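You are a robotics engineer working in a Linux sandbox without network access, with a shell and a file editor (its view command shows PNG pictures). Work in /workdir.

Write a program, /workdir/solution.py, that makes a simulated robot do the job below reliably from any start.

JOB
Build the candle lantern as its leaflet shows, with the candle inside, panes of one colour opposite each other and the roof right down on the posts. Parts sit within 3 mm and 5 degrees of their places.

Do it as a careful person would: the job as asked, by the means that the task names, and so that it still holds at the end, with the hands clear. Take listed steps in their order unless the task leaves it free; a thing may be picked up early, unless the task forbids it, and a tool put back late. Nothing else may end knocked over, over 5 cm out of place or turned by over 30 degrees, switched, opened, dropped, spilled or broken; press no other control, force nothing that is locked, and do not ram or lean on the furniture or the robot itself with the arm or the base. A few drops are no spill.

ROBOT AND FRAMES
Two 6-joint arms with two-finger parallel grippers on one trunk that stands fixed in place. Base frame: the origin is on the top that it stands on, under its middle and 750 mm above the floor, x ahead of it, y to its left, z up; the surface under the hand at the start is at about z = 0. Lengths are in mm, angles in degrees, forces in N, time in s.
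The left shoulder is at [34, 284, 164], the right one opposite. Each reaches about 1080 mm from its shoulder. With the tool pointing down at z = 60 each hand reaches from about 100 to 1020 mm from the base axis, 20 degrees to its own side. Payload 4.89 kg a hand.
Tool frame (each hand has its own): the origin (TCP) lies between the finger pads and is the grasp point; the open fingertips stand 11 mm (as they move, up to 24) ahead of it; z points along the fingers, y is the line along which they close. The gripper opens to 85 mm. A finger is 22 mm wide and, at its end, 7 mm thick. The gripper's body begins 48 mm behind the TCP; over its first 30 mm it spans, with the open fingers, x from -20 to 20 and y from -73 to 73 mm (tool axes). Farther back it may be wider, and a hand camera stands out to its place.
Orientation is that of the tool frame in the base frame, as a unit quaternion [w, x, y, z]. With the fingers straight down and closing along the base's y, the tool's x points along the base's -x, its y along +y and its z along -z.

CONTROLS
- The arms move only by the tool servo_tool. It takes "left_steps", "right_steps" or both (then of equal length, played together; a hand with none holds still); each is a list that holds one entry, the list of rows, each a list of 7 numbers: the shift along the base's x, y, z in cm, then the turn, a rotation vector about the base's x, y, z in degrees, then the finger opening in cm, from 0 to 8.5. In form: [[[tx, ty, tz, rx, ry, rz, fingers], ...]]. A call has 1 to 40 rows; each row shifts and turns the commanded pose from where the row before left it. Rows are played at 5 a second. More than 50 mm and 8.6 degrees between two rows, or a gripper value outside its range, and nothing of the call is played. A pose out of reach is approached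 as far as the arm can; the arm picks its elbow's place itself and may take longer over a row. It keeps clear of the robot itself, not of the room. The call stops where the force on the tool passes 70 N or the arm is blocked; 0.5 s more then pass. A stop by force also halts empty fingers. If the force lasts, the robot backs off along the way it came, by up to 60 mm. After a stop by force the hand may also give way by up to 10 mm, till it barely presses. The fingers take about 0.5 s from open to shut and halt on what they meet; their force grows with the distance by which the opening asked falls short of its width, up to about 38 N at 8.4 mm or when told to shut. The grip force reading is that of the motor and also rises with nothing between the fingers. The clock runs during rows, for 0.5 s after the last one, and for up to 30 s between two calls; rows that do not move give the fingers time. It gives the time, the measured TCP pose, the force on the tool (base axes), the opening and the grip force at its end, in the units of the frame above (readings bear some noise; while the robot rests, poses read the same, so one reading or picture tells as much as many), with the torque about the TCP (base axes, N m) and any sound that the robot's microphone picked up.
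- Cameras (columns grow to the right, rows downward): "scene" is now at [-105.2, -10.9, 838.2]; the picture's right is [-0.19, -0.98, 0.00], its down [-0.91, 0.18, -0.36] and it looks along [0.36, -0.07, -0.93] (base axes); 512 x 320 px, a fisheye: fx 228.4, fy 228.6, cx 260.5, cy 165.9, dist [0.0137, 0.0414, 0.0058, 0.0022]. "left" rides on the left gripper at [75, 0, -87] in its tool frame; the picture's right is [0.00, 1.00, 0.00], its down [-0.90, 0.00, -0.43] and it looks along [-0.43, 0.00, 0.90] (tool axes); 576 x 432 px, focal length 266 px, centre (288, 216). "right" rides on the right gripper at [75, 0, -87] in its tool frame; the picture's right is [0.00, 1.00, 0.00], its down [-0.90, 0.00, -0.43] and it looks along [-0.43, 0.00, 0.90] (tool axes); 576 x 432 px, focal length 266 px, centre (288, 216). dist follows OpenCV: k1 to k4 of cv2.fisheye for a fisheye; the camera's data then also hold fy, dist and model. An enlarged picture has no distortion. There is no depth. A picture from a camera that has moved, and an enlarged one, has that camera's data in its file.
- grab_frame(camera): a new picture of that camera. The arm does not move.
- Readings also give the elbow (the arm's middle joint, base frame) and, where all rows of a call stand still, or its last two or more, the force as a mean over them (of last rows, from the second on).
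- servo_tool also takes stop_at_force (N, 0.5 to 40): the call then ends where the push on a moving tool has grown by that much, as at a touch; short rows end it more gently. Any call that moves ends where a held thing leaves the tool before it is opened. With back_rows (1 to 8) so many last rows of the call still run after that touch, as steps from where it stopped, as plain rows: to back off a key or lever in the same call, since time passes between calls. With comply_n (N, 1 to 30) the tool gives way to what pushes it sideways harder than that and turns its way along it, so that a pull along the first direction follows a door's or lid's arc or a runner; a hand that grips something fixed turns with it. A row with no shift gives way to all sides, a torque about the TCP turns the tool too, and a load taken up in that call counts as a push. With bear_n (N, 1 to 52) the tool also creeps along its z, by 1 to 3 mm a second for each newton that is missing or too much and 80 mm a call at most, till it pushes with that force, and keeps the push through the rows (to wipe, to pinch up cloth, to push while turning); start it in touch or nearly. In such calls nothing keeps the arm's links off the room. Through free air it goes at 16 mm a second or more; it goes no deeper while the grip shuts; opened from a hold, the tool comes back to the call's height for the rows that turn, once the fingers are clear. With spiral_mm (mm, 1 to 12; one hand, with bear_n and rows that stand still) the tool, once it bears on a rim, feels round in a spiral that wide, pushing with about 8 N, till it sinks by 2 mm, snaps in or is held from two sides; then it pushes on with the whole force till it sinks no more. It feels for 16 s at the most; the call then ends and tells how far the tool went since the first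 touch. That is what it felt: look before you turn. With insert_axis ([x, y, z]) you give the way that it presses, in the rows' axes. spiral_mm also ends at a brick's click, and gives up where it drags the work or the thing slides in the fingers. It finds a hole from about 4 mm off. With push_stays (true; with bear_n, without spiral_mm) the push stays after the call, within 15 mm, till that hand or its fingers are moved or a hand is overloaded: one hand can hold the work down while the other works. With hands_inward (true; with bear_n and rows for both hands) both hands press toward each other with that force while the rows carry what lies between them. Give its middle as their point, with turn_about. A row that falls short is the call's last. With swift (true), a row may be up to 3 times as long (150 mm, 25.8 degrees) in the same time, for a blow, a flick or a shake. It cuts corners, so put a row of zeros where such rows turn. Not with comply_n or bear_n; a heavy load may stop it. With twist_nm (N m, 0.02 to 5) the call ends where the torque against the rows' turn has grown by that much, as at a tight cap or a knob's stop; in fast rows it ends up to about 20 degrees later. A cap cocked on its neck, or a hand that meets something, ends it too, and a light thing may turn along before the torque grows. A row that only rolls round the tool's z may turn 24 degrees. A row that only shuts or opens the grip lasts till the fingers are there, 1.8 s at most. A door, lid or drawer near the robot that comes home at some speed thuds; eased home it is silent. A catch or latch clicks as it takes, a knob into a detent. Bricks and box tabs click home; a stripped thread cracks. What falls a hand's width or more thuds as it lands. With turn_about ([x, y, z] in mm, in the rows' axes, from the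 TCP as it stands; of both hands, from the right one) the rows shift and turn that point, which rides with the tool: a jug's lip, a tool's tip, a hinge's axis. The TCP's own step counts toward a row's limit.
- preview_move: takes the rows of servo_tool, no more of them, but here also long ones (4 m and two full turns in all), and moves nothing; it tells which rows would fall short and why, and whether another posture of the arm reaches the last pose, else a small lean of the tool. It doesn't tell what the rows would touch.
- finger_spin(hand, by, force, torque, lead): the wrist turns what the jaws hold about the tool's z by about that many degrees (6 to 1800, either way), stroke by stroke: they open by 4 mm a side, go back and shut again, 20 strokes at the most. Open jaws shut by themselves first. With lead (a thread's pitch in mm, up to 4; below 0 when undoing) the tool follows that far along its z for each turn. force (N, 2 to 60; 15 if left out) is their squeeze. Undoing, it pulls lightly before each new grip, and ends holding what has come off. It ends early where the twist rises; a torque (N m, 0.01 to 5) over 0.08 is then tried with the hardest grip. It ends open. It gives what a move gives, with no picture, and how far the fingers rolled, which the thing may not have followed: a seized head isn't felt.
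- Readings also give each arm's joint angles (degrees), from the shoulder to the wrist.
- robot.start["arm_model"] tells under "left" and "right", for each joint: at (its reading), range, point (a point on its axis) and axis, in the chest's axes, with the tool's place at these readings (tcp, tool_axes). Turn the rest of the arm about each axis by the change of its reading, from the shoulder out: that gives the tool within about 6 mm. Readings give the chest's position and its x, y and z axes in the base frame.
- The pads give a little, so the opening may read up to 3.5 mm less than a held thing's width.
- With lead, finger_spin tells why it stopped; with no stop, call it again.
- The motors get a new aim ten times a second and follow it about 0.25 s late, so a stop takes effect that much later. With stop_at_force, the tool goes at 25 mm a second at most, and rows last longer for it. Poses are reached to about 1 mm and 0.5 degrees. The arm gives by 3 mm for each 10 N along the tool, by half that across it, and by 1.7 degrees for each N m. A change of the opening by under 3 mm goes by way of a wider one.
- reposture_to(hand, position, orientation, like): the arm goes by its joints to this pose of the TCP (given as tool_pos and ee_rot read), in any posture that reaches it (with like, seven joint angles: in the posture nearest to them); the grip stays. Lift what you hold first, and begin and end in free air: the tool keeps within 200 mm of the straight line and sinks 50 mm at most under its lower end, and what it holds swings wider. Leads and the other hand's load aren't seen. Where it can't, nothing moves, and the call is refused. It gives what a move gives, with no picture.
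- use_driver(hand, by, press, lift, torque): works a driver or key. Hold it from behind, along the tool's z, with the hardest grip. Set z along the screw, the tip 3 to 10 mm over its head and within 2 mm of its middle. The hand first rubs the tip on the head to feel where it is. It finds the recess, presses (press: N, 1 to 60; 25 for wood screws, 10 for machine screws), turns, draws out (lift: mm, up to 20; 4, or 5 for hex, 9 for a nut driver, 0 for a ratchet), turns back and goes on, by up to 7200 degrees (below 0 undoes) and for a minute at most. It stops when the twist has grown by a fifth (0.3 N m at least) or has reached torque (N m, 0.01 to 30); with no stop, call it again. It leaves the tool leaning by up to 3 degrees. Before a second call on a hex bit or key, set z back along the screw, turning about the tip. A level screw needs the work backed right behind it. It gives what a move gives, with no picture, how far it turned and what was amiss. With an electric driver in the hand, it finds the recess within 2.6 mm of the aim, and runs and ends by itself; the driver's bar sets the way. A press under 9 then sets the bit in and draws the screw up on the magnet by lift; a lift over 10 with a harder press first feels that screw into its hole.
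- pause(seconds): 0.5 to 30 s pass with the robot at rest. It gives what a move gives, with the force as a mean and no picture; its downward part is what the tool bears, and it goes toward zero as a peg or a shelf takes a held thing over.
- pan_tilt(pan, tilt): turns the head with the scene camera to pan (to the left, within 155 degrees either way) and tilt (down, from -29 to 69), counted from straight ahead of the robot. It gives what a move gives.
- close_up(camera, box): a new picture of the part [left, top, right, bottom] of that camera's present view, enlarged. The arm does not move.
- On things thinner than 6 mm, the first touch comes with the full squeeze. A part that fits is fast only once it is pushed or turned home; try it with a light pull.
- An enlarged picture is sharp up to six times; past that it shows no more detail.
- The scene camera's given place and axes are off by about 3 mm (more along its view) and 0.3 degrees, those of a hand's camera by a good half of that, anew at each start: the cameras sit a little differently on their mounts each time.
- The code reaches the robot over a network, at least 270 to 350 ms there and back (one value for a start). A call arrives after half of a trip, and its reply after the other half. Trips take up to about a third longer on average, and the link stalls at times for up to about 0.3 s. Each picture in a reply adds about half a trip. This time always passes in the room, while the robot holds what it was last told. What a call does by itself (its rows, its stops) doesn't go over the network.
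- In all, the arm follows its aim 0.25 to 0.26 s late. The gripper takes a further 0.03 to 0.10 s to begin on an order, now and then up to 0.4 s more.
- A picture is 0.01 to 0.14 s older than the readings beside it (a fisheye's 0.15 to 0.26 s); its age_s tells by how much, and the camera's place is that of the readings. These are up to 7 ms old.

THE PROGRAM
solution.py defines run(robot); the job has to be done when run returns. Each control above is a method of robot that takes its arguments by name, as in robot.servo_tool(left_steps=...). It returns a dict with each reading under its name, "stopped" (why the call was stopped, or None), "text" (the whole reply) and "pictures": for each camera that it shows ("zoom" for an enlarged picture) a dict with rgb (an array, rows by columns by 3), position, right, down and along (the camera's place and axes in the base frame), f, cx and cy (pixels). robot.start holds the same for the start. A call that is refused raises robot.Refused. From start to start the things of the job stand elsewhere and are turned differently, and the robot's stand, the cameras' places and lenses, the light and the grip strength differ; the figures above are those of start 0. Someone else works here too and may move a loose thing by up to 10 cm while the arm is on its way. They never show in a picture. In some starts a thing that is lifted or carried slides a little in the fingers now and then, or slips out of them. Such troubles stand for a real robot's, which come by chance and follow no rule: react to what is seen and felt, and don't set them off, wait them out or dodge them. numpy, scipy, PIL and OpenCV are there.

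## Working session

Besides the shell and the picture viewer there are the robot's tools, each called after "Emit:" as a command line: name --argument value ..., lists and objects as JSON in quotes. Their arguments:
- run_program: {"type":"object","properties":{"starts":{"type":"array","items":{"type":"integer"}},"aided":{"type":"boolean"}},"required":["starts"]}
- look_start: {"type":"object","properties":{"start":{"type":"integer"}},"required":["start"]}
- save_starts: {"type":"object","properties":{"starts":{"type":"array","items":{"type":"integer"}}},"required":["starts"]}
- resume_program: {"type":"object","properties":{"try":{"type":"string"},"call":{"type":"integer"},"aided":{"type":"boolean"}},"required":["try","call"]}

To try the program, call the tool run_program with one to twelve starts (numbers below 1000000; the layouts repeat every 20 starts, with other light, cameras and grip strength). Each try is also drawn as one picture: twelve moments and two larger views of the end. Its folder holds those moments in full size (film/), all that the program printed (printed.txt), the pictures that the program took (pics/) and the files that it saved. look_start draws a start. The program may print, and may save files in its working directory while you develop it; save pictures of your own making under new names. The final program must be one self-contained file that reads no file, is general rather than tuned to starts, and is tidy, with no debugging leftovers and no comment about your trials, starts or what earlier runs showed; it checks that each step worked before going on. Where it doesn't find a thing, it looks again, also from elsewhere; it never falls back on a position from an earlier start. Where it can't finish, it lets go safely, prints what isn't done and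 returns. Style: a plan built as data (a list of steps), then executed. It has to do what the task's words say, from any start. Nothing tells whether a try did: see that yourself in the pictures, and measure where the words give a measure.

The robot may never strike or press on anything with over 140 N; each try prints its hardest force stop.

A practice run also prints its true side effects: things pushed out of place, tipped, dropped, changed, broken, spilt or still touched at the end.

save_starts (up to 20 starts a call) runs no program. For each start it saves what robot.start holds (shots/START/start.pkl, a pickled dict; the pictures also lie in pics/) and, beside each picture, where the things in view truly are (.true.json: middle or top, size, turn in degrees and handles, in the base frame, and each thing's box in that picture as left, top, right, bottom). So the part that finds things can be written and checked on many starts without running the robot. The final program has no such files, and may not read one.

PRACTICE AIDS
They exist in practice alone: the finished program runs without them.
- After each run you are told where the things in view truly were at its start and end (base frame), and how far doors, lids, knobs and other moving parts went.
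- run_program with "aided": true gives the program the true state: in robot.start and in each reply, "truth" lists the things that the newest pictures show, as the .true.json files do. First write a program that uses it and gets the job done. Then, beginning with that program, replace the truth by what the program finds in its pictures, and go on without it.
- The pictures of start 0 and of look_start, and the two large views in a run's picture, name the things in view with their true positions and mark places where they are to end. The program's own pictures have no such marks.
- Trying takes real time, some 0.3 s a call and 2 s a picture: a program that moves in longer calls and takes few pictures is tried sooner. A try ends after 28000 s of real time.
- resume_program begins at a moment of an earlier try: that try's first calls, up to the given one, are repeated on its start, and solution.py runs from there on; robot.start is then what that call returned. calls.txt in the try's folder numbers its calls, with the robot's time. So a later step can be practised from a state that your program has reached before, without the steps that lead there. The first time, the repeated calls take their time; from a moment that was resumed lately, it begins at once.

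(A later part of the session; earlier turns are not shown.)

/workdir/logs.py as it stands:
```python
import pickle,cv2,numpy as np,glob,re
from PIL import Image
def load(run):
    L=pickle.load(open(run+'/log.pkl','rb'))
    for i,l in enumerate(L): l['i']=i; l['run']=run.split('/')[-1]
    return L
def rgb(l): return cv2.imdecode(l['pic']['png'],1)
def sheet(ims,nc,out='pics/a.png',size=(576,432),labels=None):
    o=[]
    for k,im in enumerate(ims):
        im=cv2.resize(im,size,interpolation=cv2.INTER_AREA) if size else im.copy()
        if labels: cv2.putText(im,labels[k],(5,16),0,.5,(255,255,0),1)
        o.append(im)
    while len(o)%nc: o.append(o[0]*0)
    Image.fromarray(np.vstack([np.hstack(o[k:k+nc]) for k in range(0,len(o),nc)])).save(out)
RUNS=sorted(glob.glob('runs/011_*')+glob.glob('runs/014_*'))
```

View /workdir/pics/a.png

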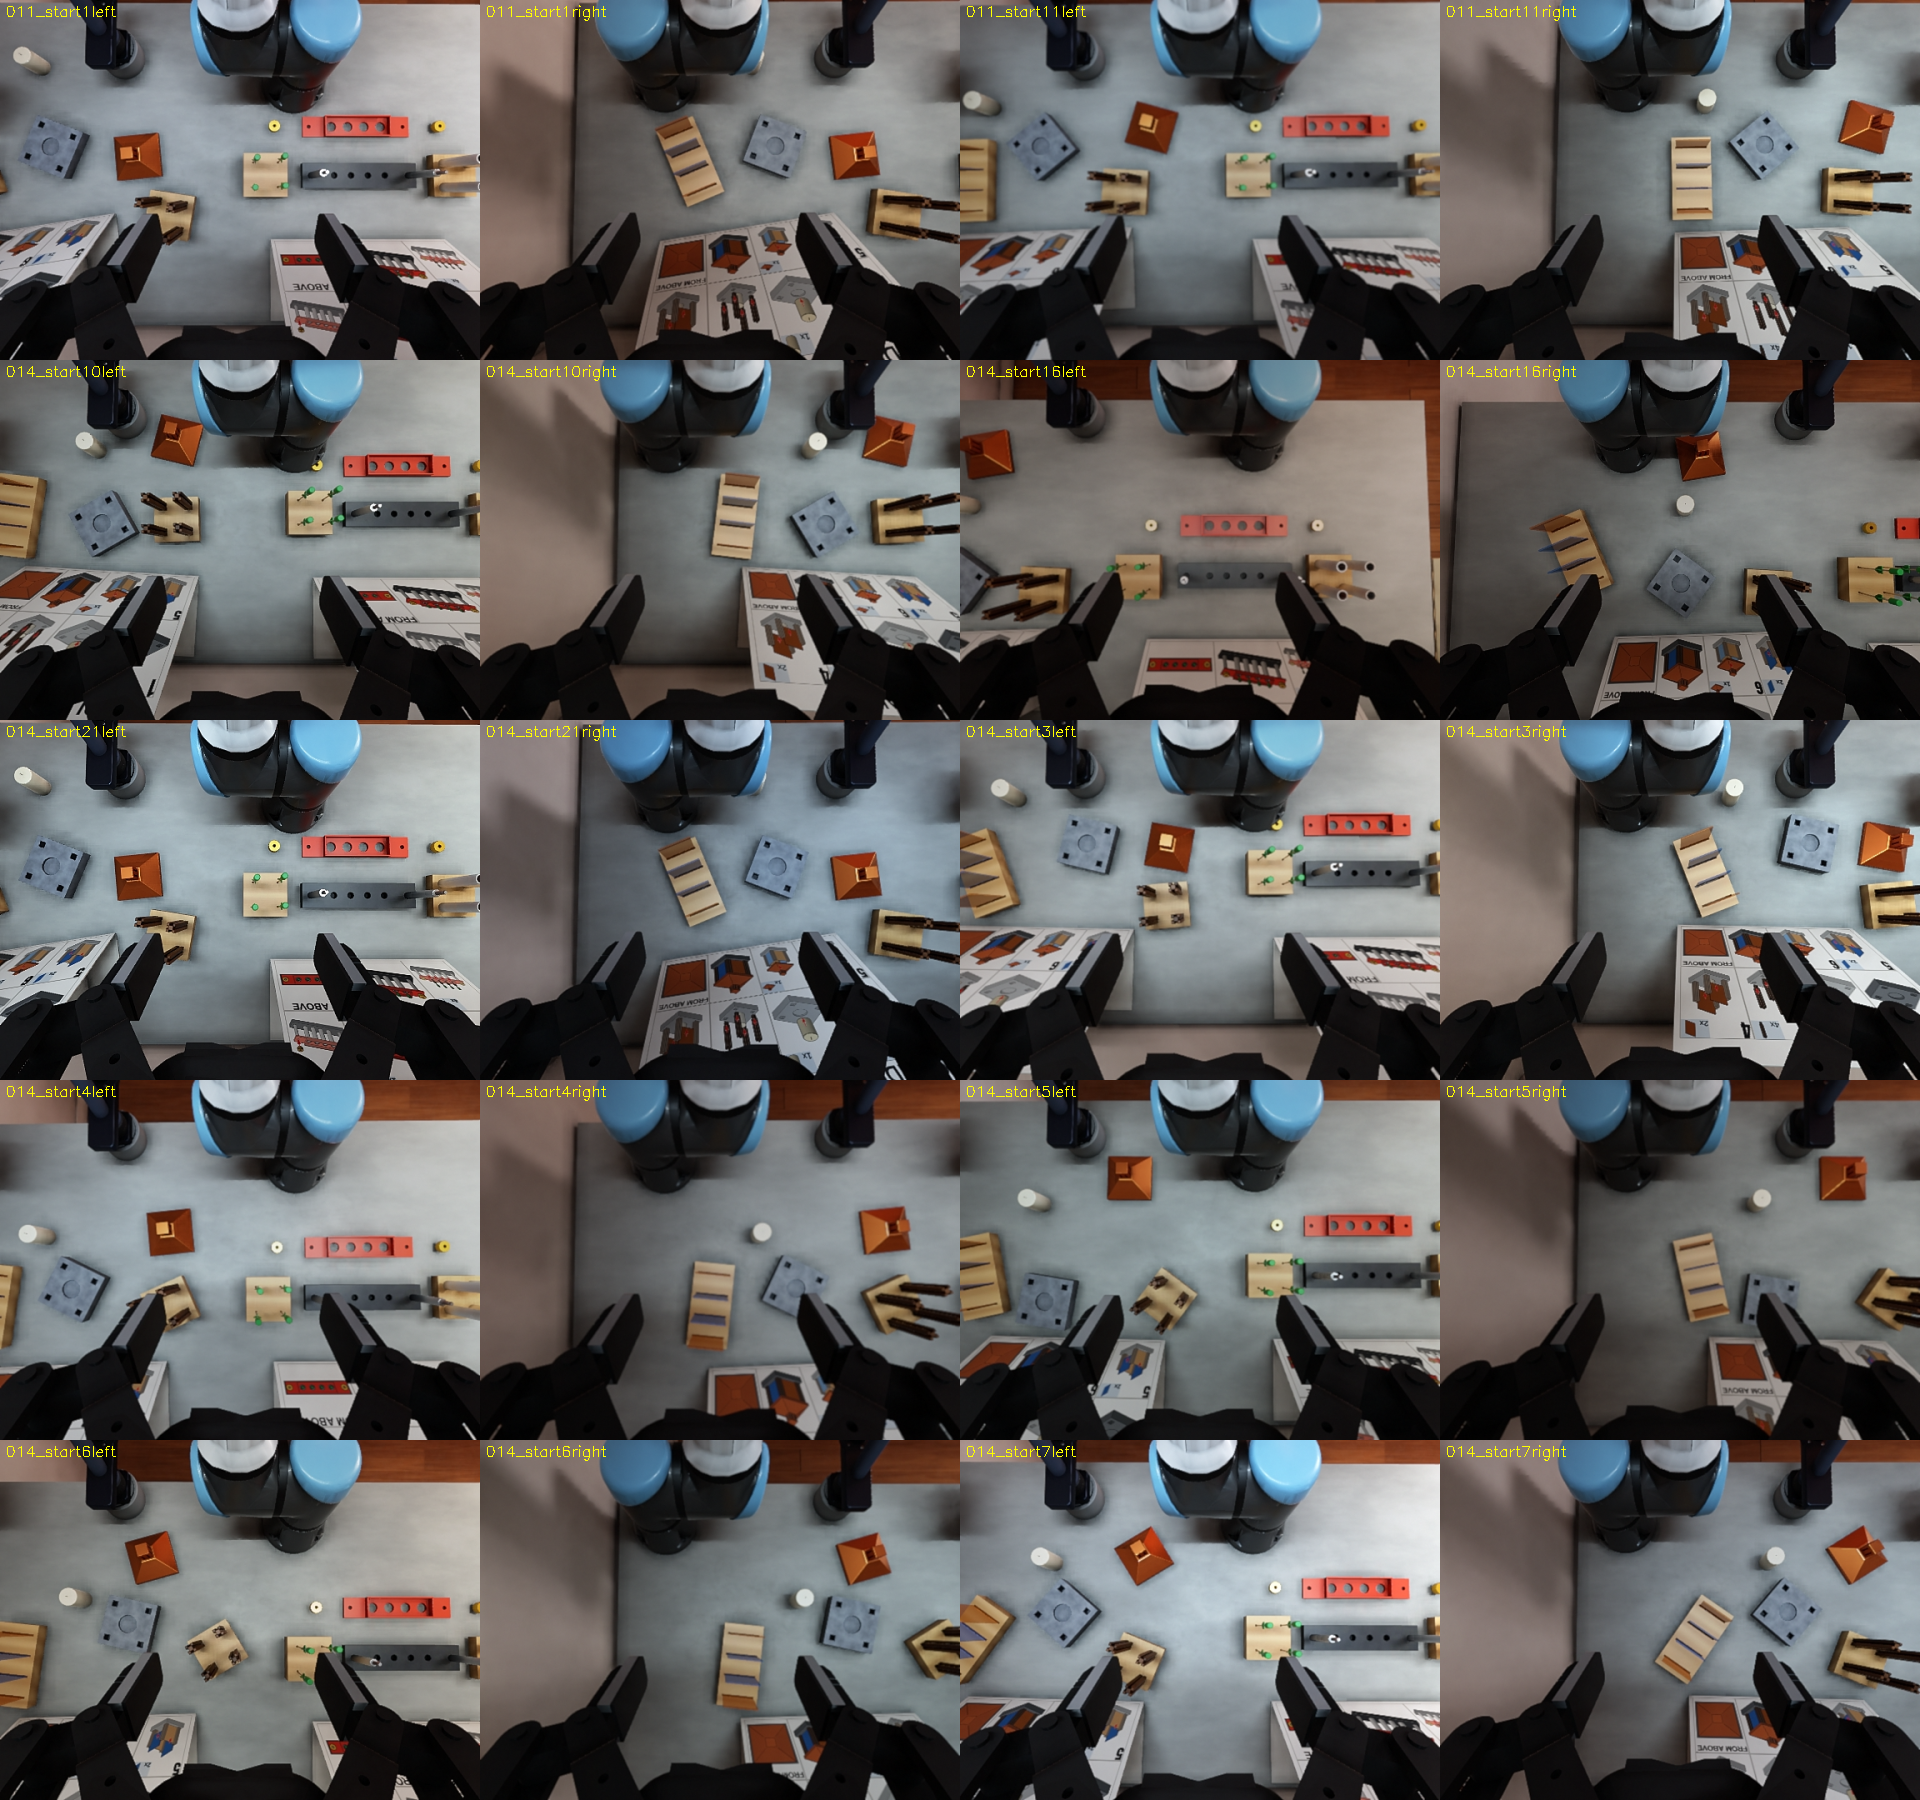

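View /workdir/pics/b.png

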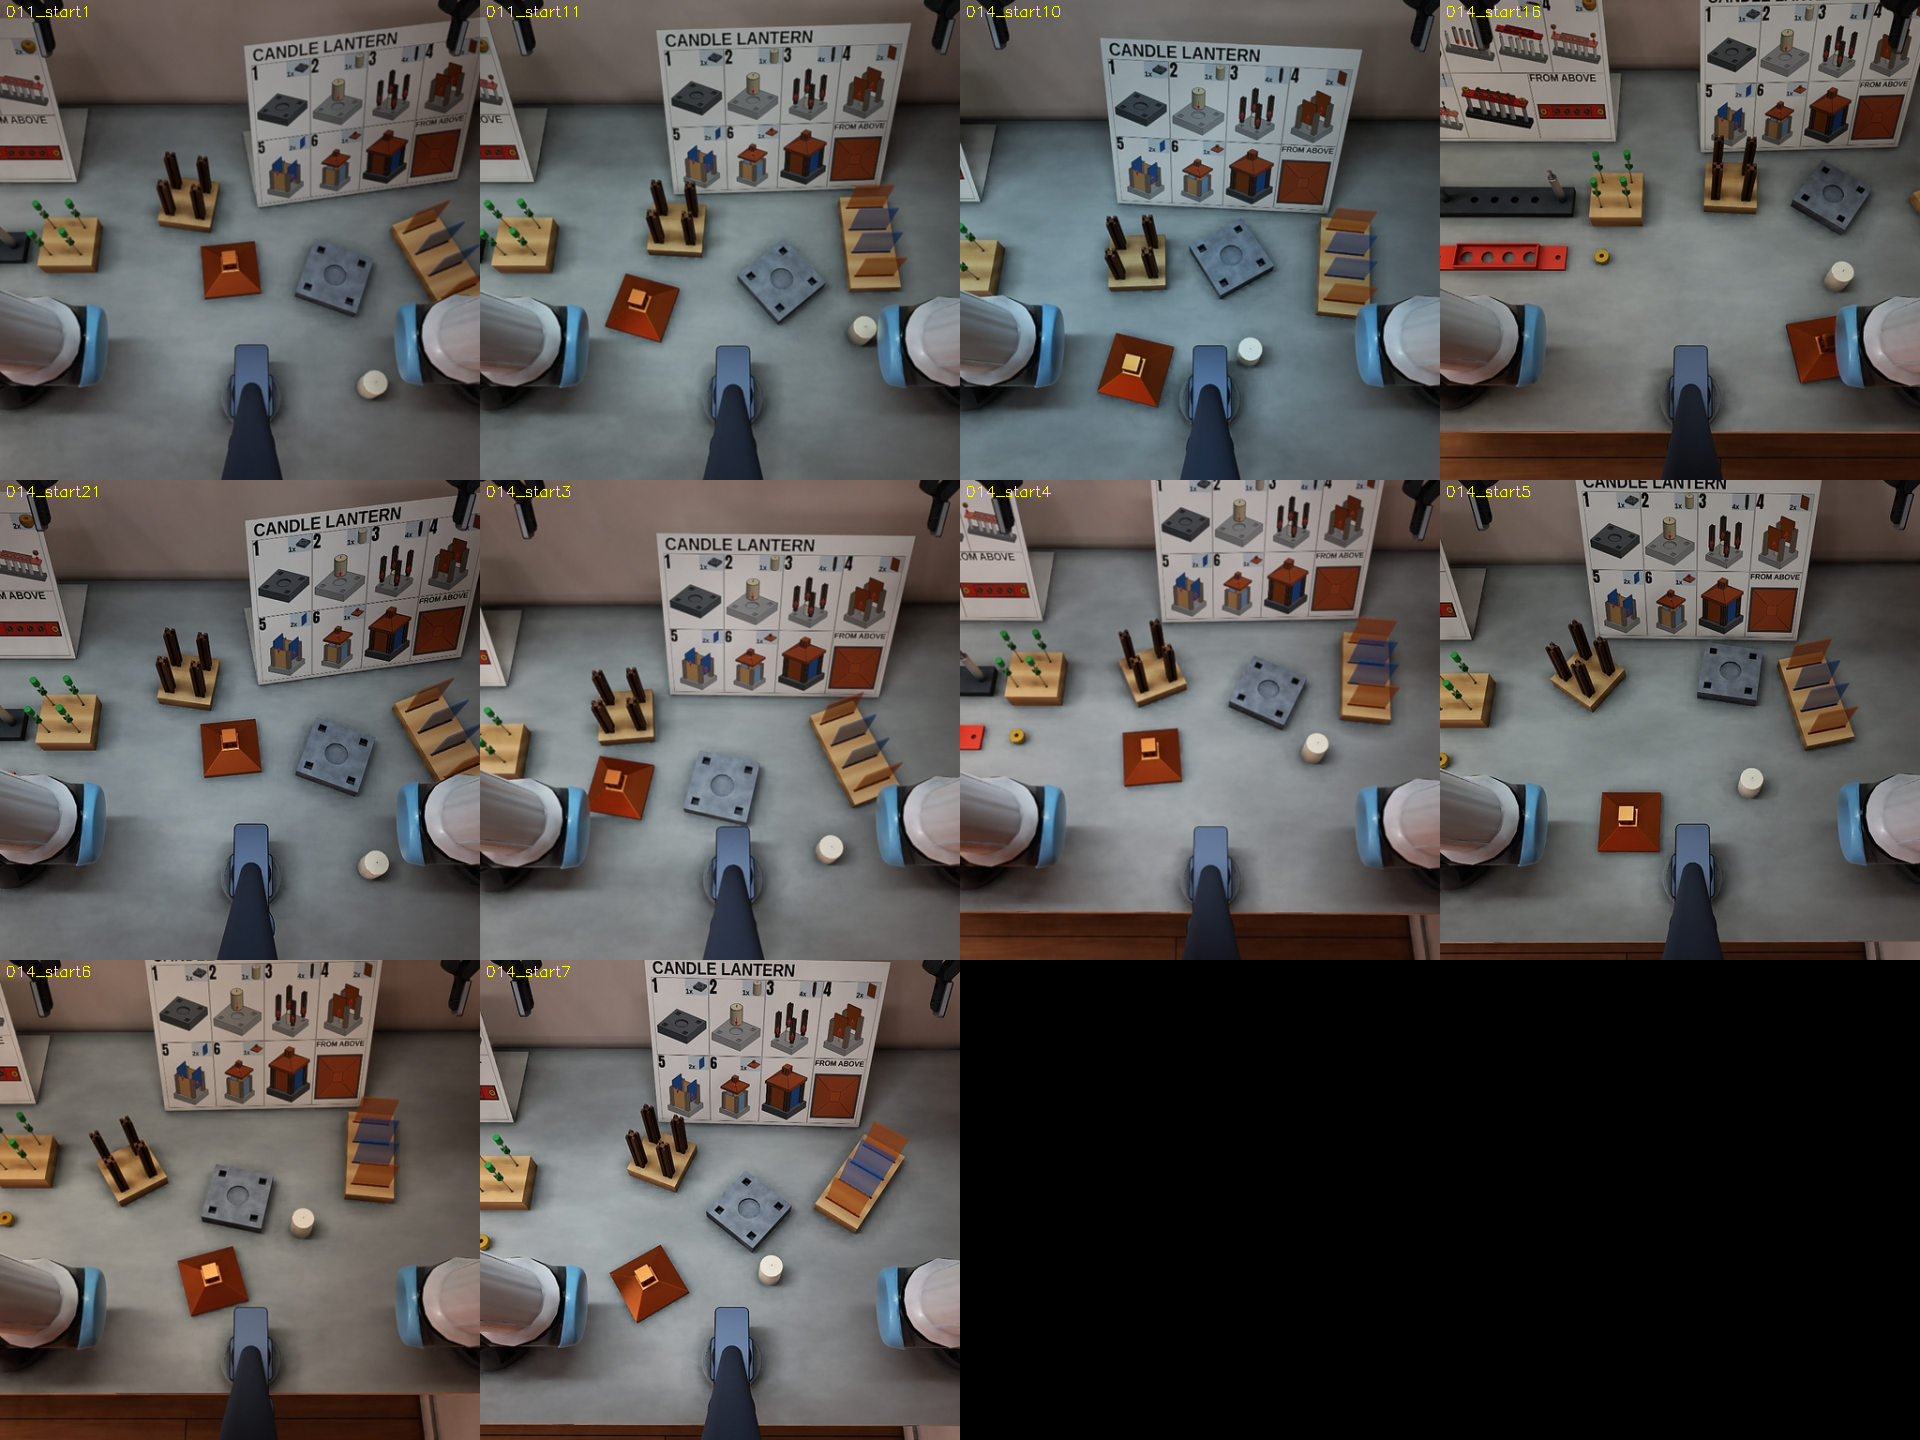

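```bash
cd /workdir && python3 - <<'EOF'
from logs import *
a=[];la=[];b=[];lb=[]
for r in RUNS[2:]:
    L=load(r)
    for l in L:
        if l['tag']=='above pane' : a.append(cv2.resize(rgb(l)[:,228:348],None,fx=1,fy=1)); la.append(l['run'][9:]+':'+str(l['i']))
    s=[l for l in L if l['tag']=='above post']; b+=[rgb(s[0]),rgb(s[3])]; lb+=[s[0]['run']]*2
sheet(a,16,'pics/a.png',None,la); sheet(b,4,'pics/b.png',(480,360),lb)
EOF
```

```text
(no output)
```

View /workdir/pics/a.png

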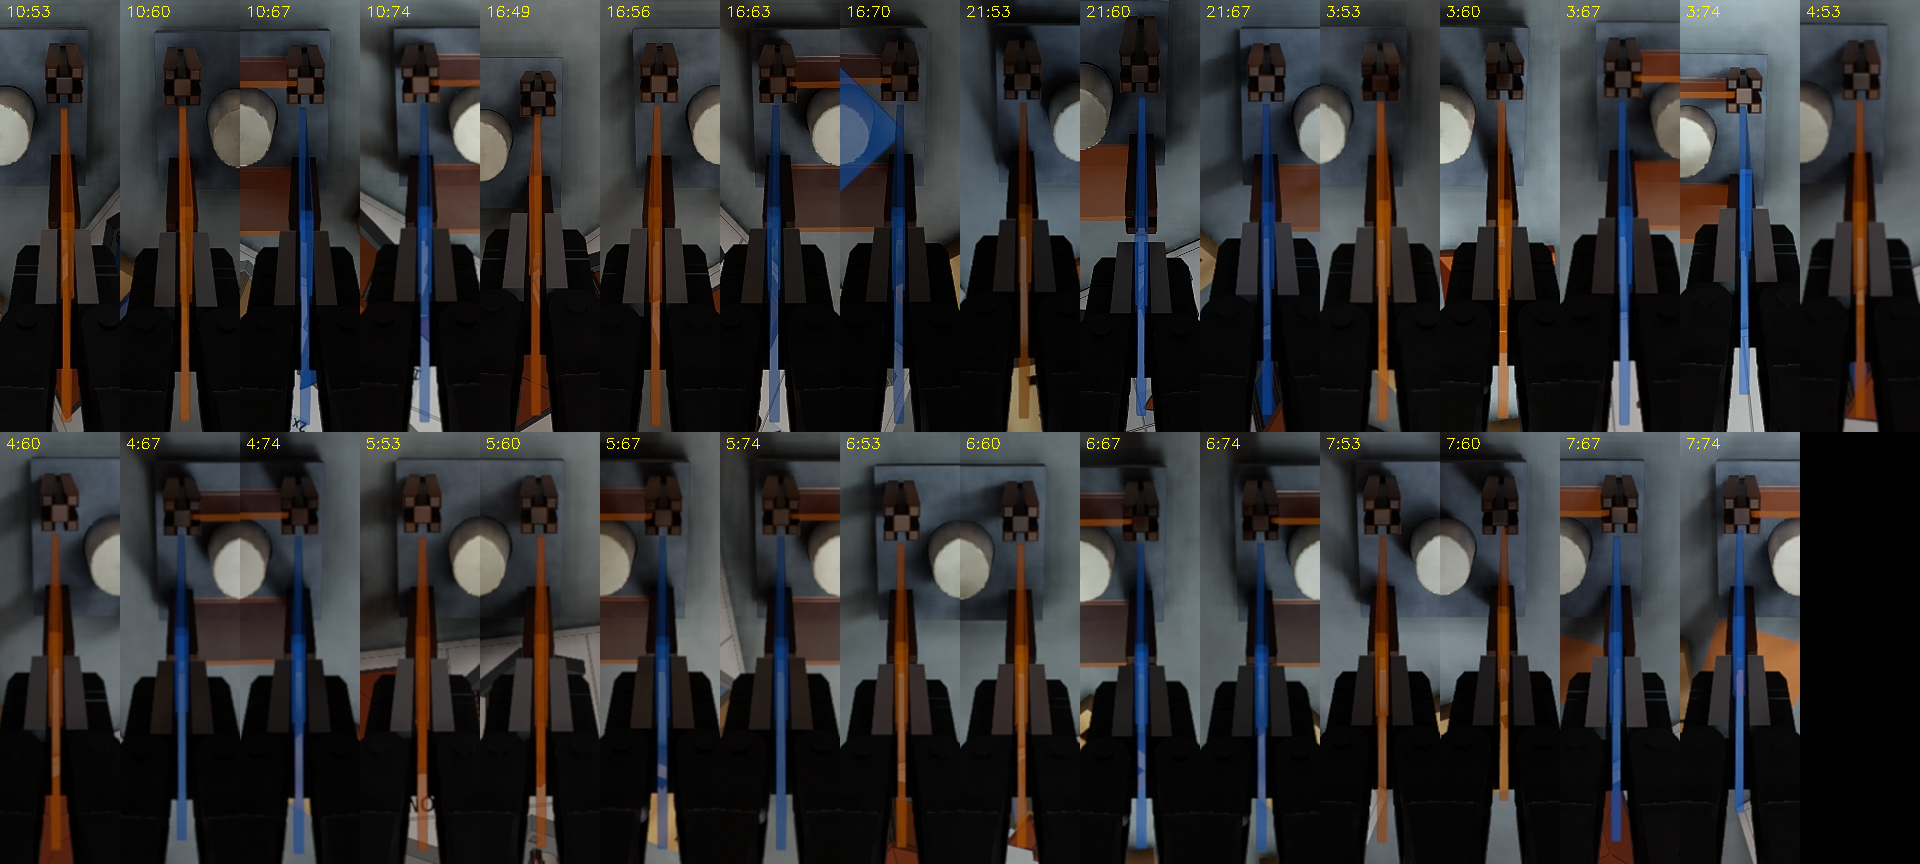

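View /workdir/pics/b.png

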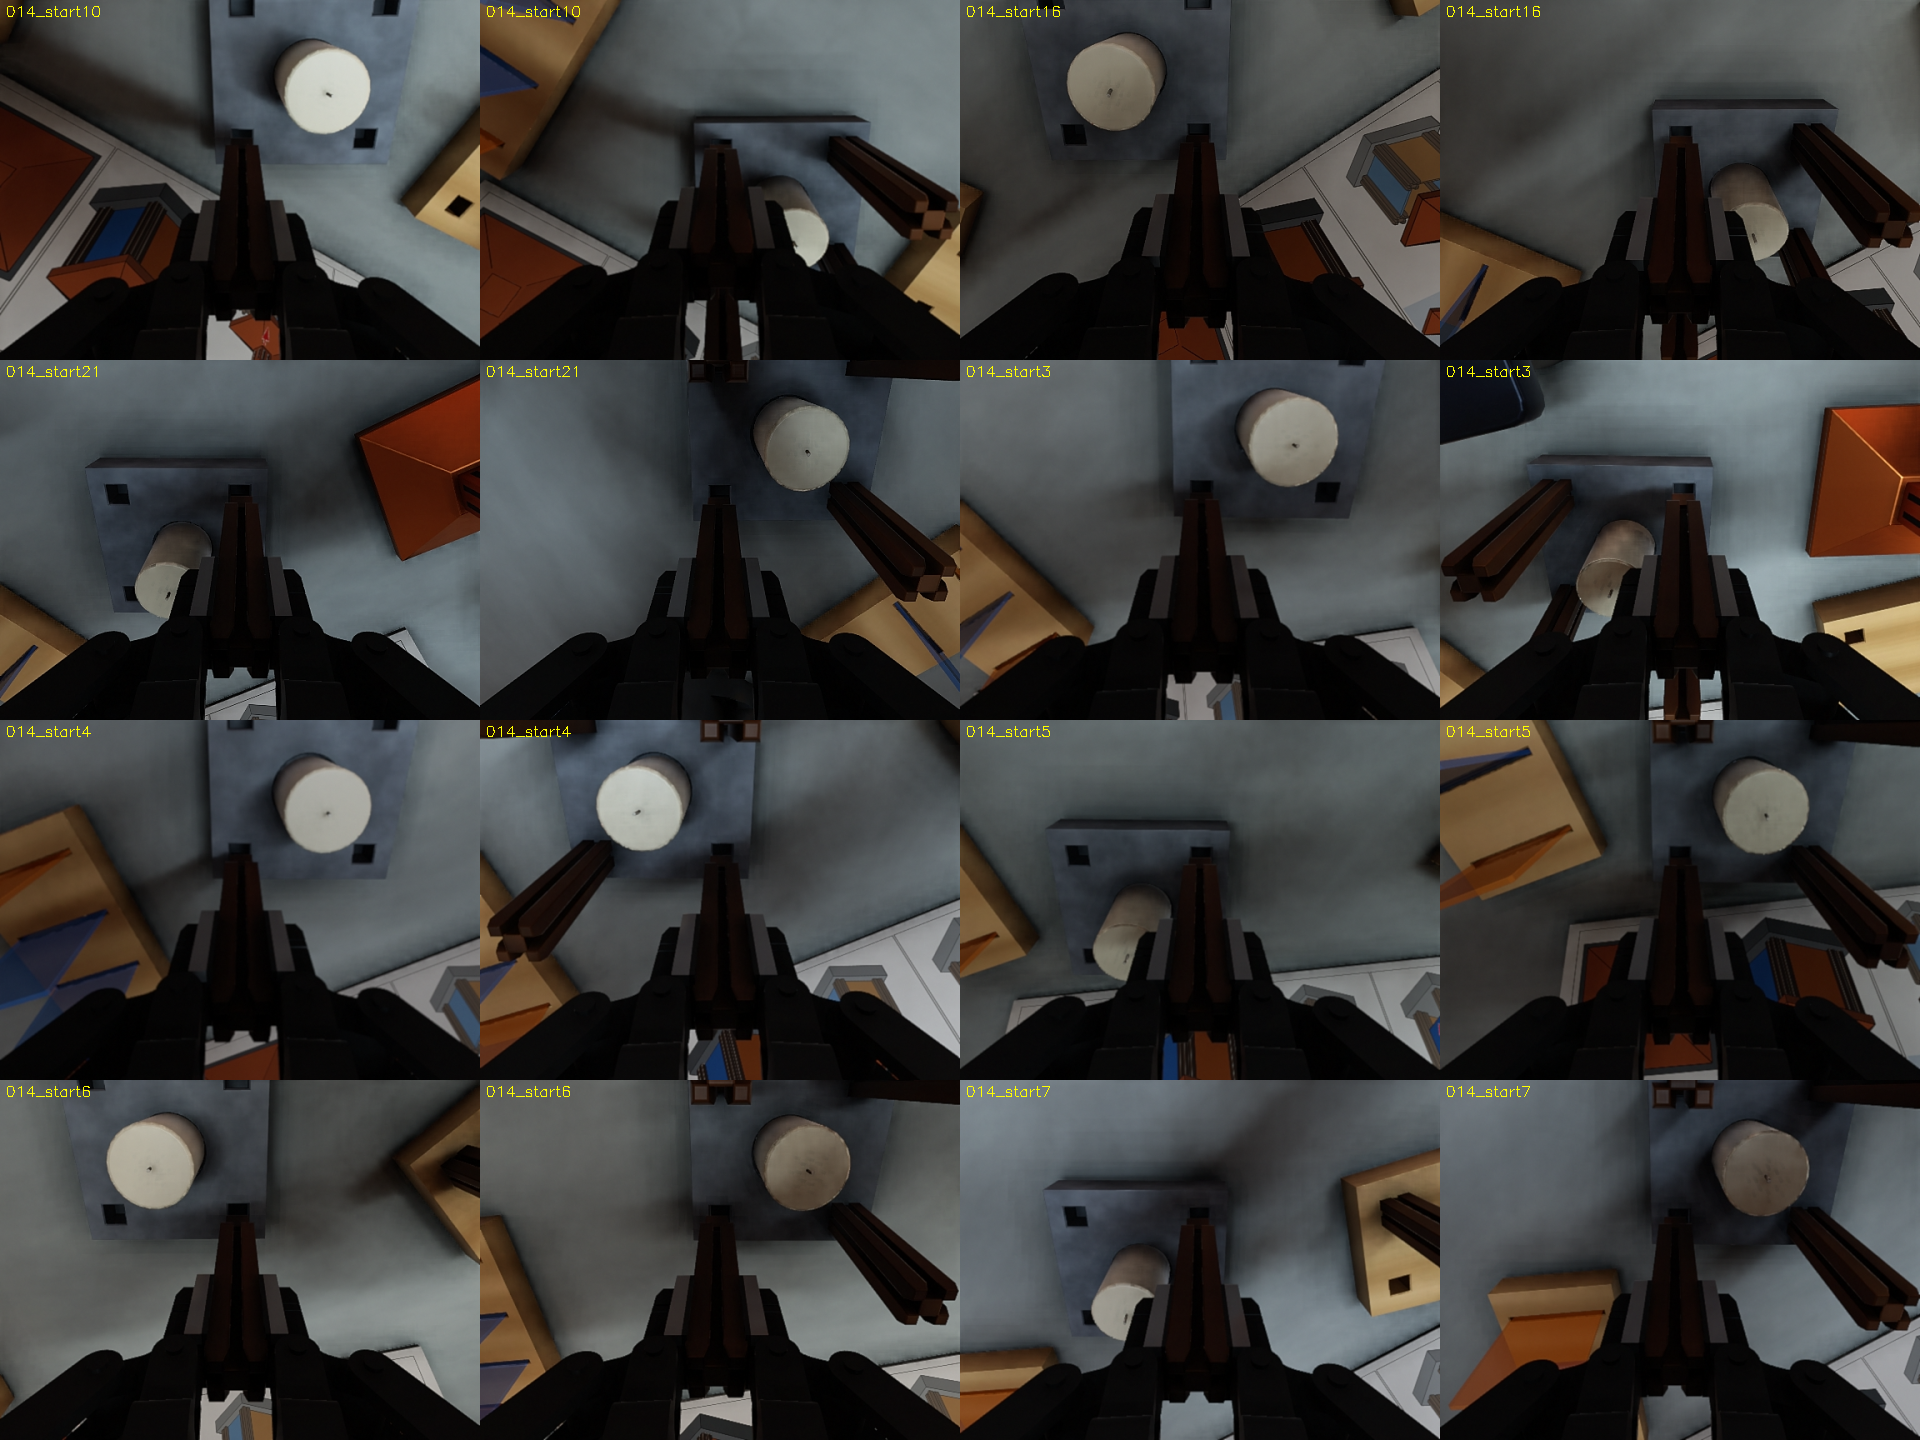

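```bash
cd /workdir; ls; ls runs; cat src/a_geom.py src/b_kit.py src/c_stub.py
```

```text
aided.py
aided2.py
an.py
exp1.py
exp2.py
explore_lib.py
layouts.txt
lm.py
logs.py
mont.py
pics
runs
shots
solution.py
src
start0
t1.py
t2.py
t3.py
t4.py
t5.py
transfer_dev.py
002_start1
003_start0
004_start0
005_start0
006_start0
007_start0
008_start0
009_start0
010_start2
011_start1
011_start11
012_start1
013_start2
014_start10
014_start16
014_start21
014_start3
014_start4
014_start5
014_start6
014_start7
import heapq
import itertools
from dataclasses import dataclass, field

import cv2
import numpy as np
from scipy.optimize import least_squares
from scipy.spatial.transform import Rotation

# ---------------------------------------------------------------- frames (mm, degrees)

X, Y, Z = np.eye(3)
DOWN = np.diag([-1.0, 1.0, -1.0])


class Trouble(Exception):
    """A step did not go as it should; it may be tried again."""


def turn(vector):
    """Rotation matrix of a rotation vector."""
    return cv2.Rodrigues(np.radians(np.array(vector, float)))[0]


def turn_vector(matrix):
    return Rotation.from_matrix(matrix).as_rotvec(degrees=True)


def wrap(angle, period=360.0):
    return (angle + period / 2) % period - period / 2


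def length(vector):
    return np.linalg.norm(vector, axis=-1)


def unit(vector):
    return vector / np.maximum(length(vector), 1e-9)[..., None]


class Pose:
    """A place p and axes R (as columns)."""

    def __init__(self, p=(0, 0, 0), R=np.eye(3)):
        self.p, self.R = np.array(p, float), np.array(R, float)

    def __call__(self, points):
        return np.asarray(points, float) @ self.R.T + self.p

    def __mul__(self, other):
        return Pose(self(other.p), self.R @ other.R)

    def inverse(self):
        return Pose(-self.R.T @ self.p, self.R.T)

    def shifted(self, by):
        return Pose(self.p + by, self.R)

    def at_height(self, z):
        return Pose([self.p[0], self.p[1], z], self.R)

    def nudged(self, step):
        """The pose after a shift and a turn (six numbers) in its own axes."""
        return self * Pose(step[:3], turn(step[3:]))

    @property
    def yaw(self):
        return np.degrees(np.arctan2(self.R[1, 0] - self.R[0, 1], self.R[0, 0] + self.R[1, 1]))

    @property
    def tilt(self):
        return np.degrees(np.arccos(np.clip(self.R[2, 2], -1, 1)))


def upright(x, y, z=0.0, yaw=0.0):
    return Pose([x, y, z], turn(Z * yaw))


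def angle_between(a, b):
    return np.degrees(np.arccos(np.clip(((a.R * b.R).sum() - 1) / 2, -1, 1)))


def hand_pose(p, yaw, lean=0.0, roll=0.0):
    """Fingers down, turned by yaw, then leaning about the closing line (camera up if positive)."""
    return Pose(p, turn(Z * yaw) @ turn(Y * lean) @ turn(X * roll) @ DOWN)


def hand_angles(pose):
    """Yaw, lean and roll."""
    R = pose.R @ DOWN
    return np.degrees([np.arctan2(R[1, 0], R[0, 0]), np.arcsin(np.clip(-R[2, 0], -1, 1)), np.arctan2(R[2, 1], R[2, 2])])


# ---------------------------------------------------------------- the kit


@dataclass(eq=False)
class Kind:
    """A sort of thing. Its origin is the middle of its foot."""
    name: str
    size: tuple
    symmetry: int               # it looks the same after a turn by this angle
    grip_height: float = 0      # of the grasp point above the foot
    width: float = 0            # between the fingers
    opening: float = 0          # of the fingers round it
    depth: float = 0            # how far it travels inside its seat
    rises: tuple = (0,)         # by how much higher it may be gripped

    def balls(self):
        """Rows of x, y, z and radius, in its own axes, that about fill it."""
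        size = np.array(self.size, float)
        radius = max(10, size.min() / 2)
        lines = [np.linspace(-half, half, 1 + int(np.ceil(half / radius)))
                 for half in np.maximum(size / 2 - radius * 0.7, 0)]
        return np.array([[x, y, z + size[2] / 2, radius] for x, y, z in itertools.product(*lines)])


BASE = Kind("base", (116, 116, 28), 90)
BLOCK = Kind("post block", (104, 104, 28), 90)
RACK = Kind("pane rack", (92, 192, 26), 180)
CANDLE = Kind("candle", (40, 40, 50), 30, grip_height=38, width=40, opening=62, depth=5)
POST = Kind("post", (18, 18, 119), 90, grip_height=100, width=18, opening=36, depth=19)
PANE = Kind("pane", (70, 3, 96), 180, grip_height=84, width=3, opening=20, depth=100, rises=(0, 15))
ROOF = Kind("roof", (107, 107, 64), 90, grip_height=65, width=26, opening=50, depth=8)

QUARTERS = [upright(0, 0, 0, yaw) for yaw in (0, 90, 180, 270)]
BLOCK_SOCKETS = [quarter * upright(30, 30, 9) for quarter in QUARTERS]
RACK_SLOTS = [upright(0, y, 8) for y in (-72, -24, 24, 72)]
RECESS = upright(0, 0, 23)
BASE_SOCKETS = [quarter * upright(40, 40, 9) for quarter in QUARTERS]
GROOVES = [quarter * upright(0, 40, 28) for quarter in QUARTERS]
POST_TOPS = upright(0, 0, 120)


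@dataclass(eq=False)
class Thing:
    kind: Kind
    place: Pose                 # in the axes of what carries it
    on: object = None           # another thing or an arm; None for the table
    colour: str = ""

    @property
    def pose(self):
        return self.on.pose * self.place if self.on else self.place

    @property
    def middle(self):
        return self.pose(Z * self.kind.size[2] / 2)

    def distance(self, points):
        """From the box round the thing."""
        beyond = np.abs((points - self.middle) @ self.pose.R) - np.array(self.kind.size) / 2
        return length(np.maximum(beyond, 0)) + np.minimum(beyond.max(-1), 0)

CAMERA_MOUNT = Pose([75, 0, -88], turn(-25.47 * Y) @ turn(90 * Z))
```

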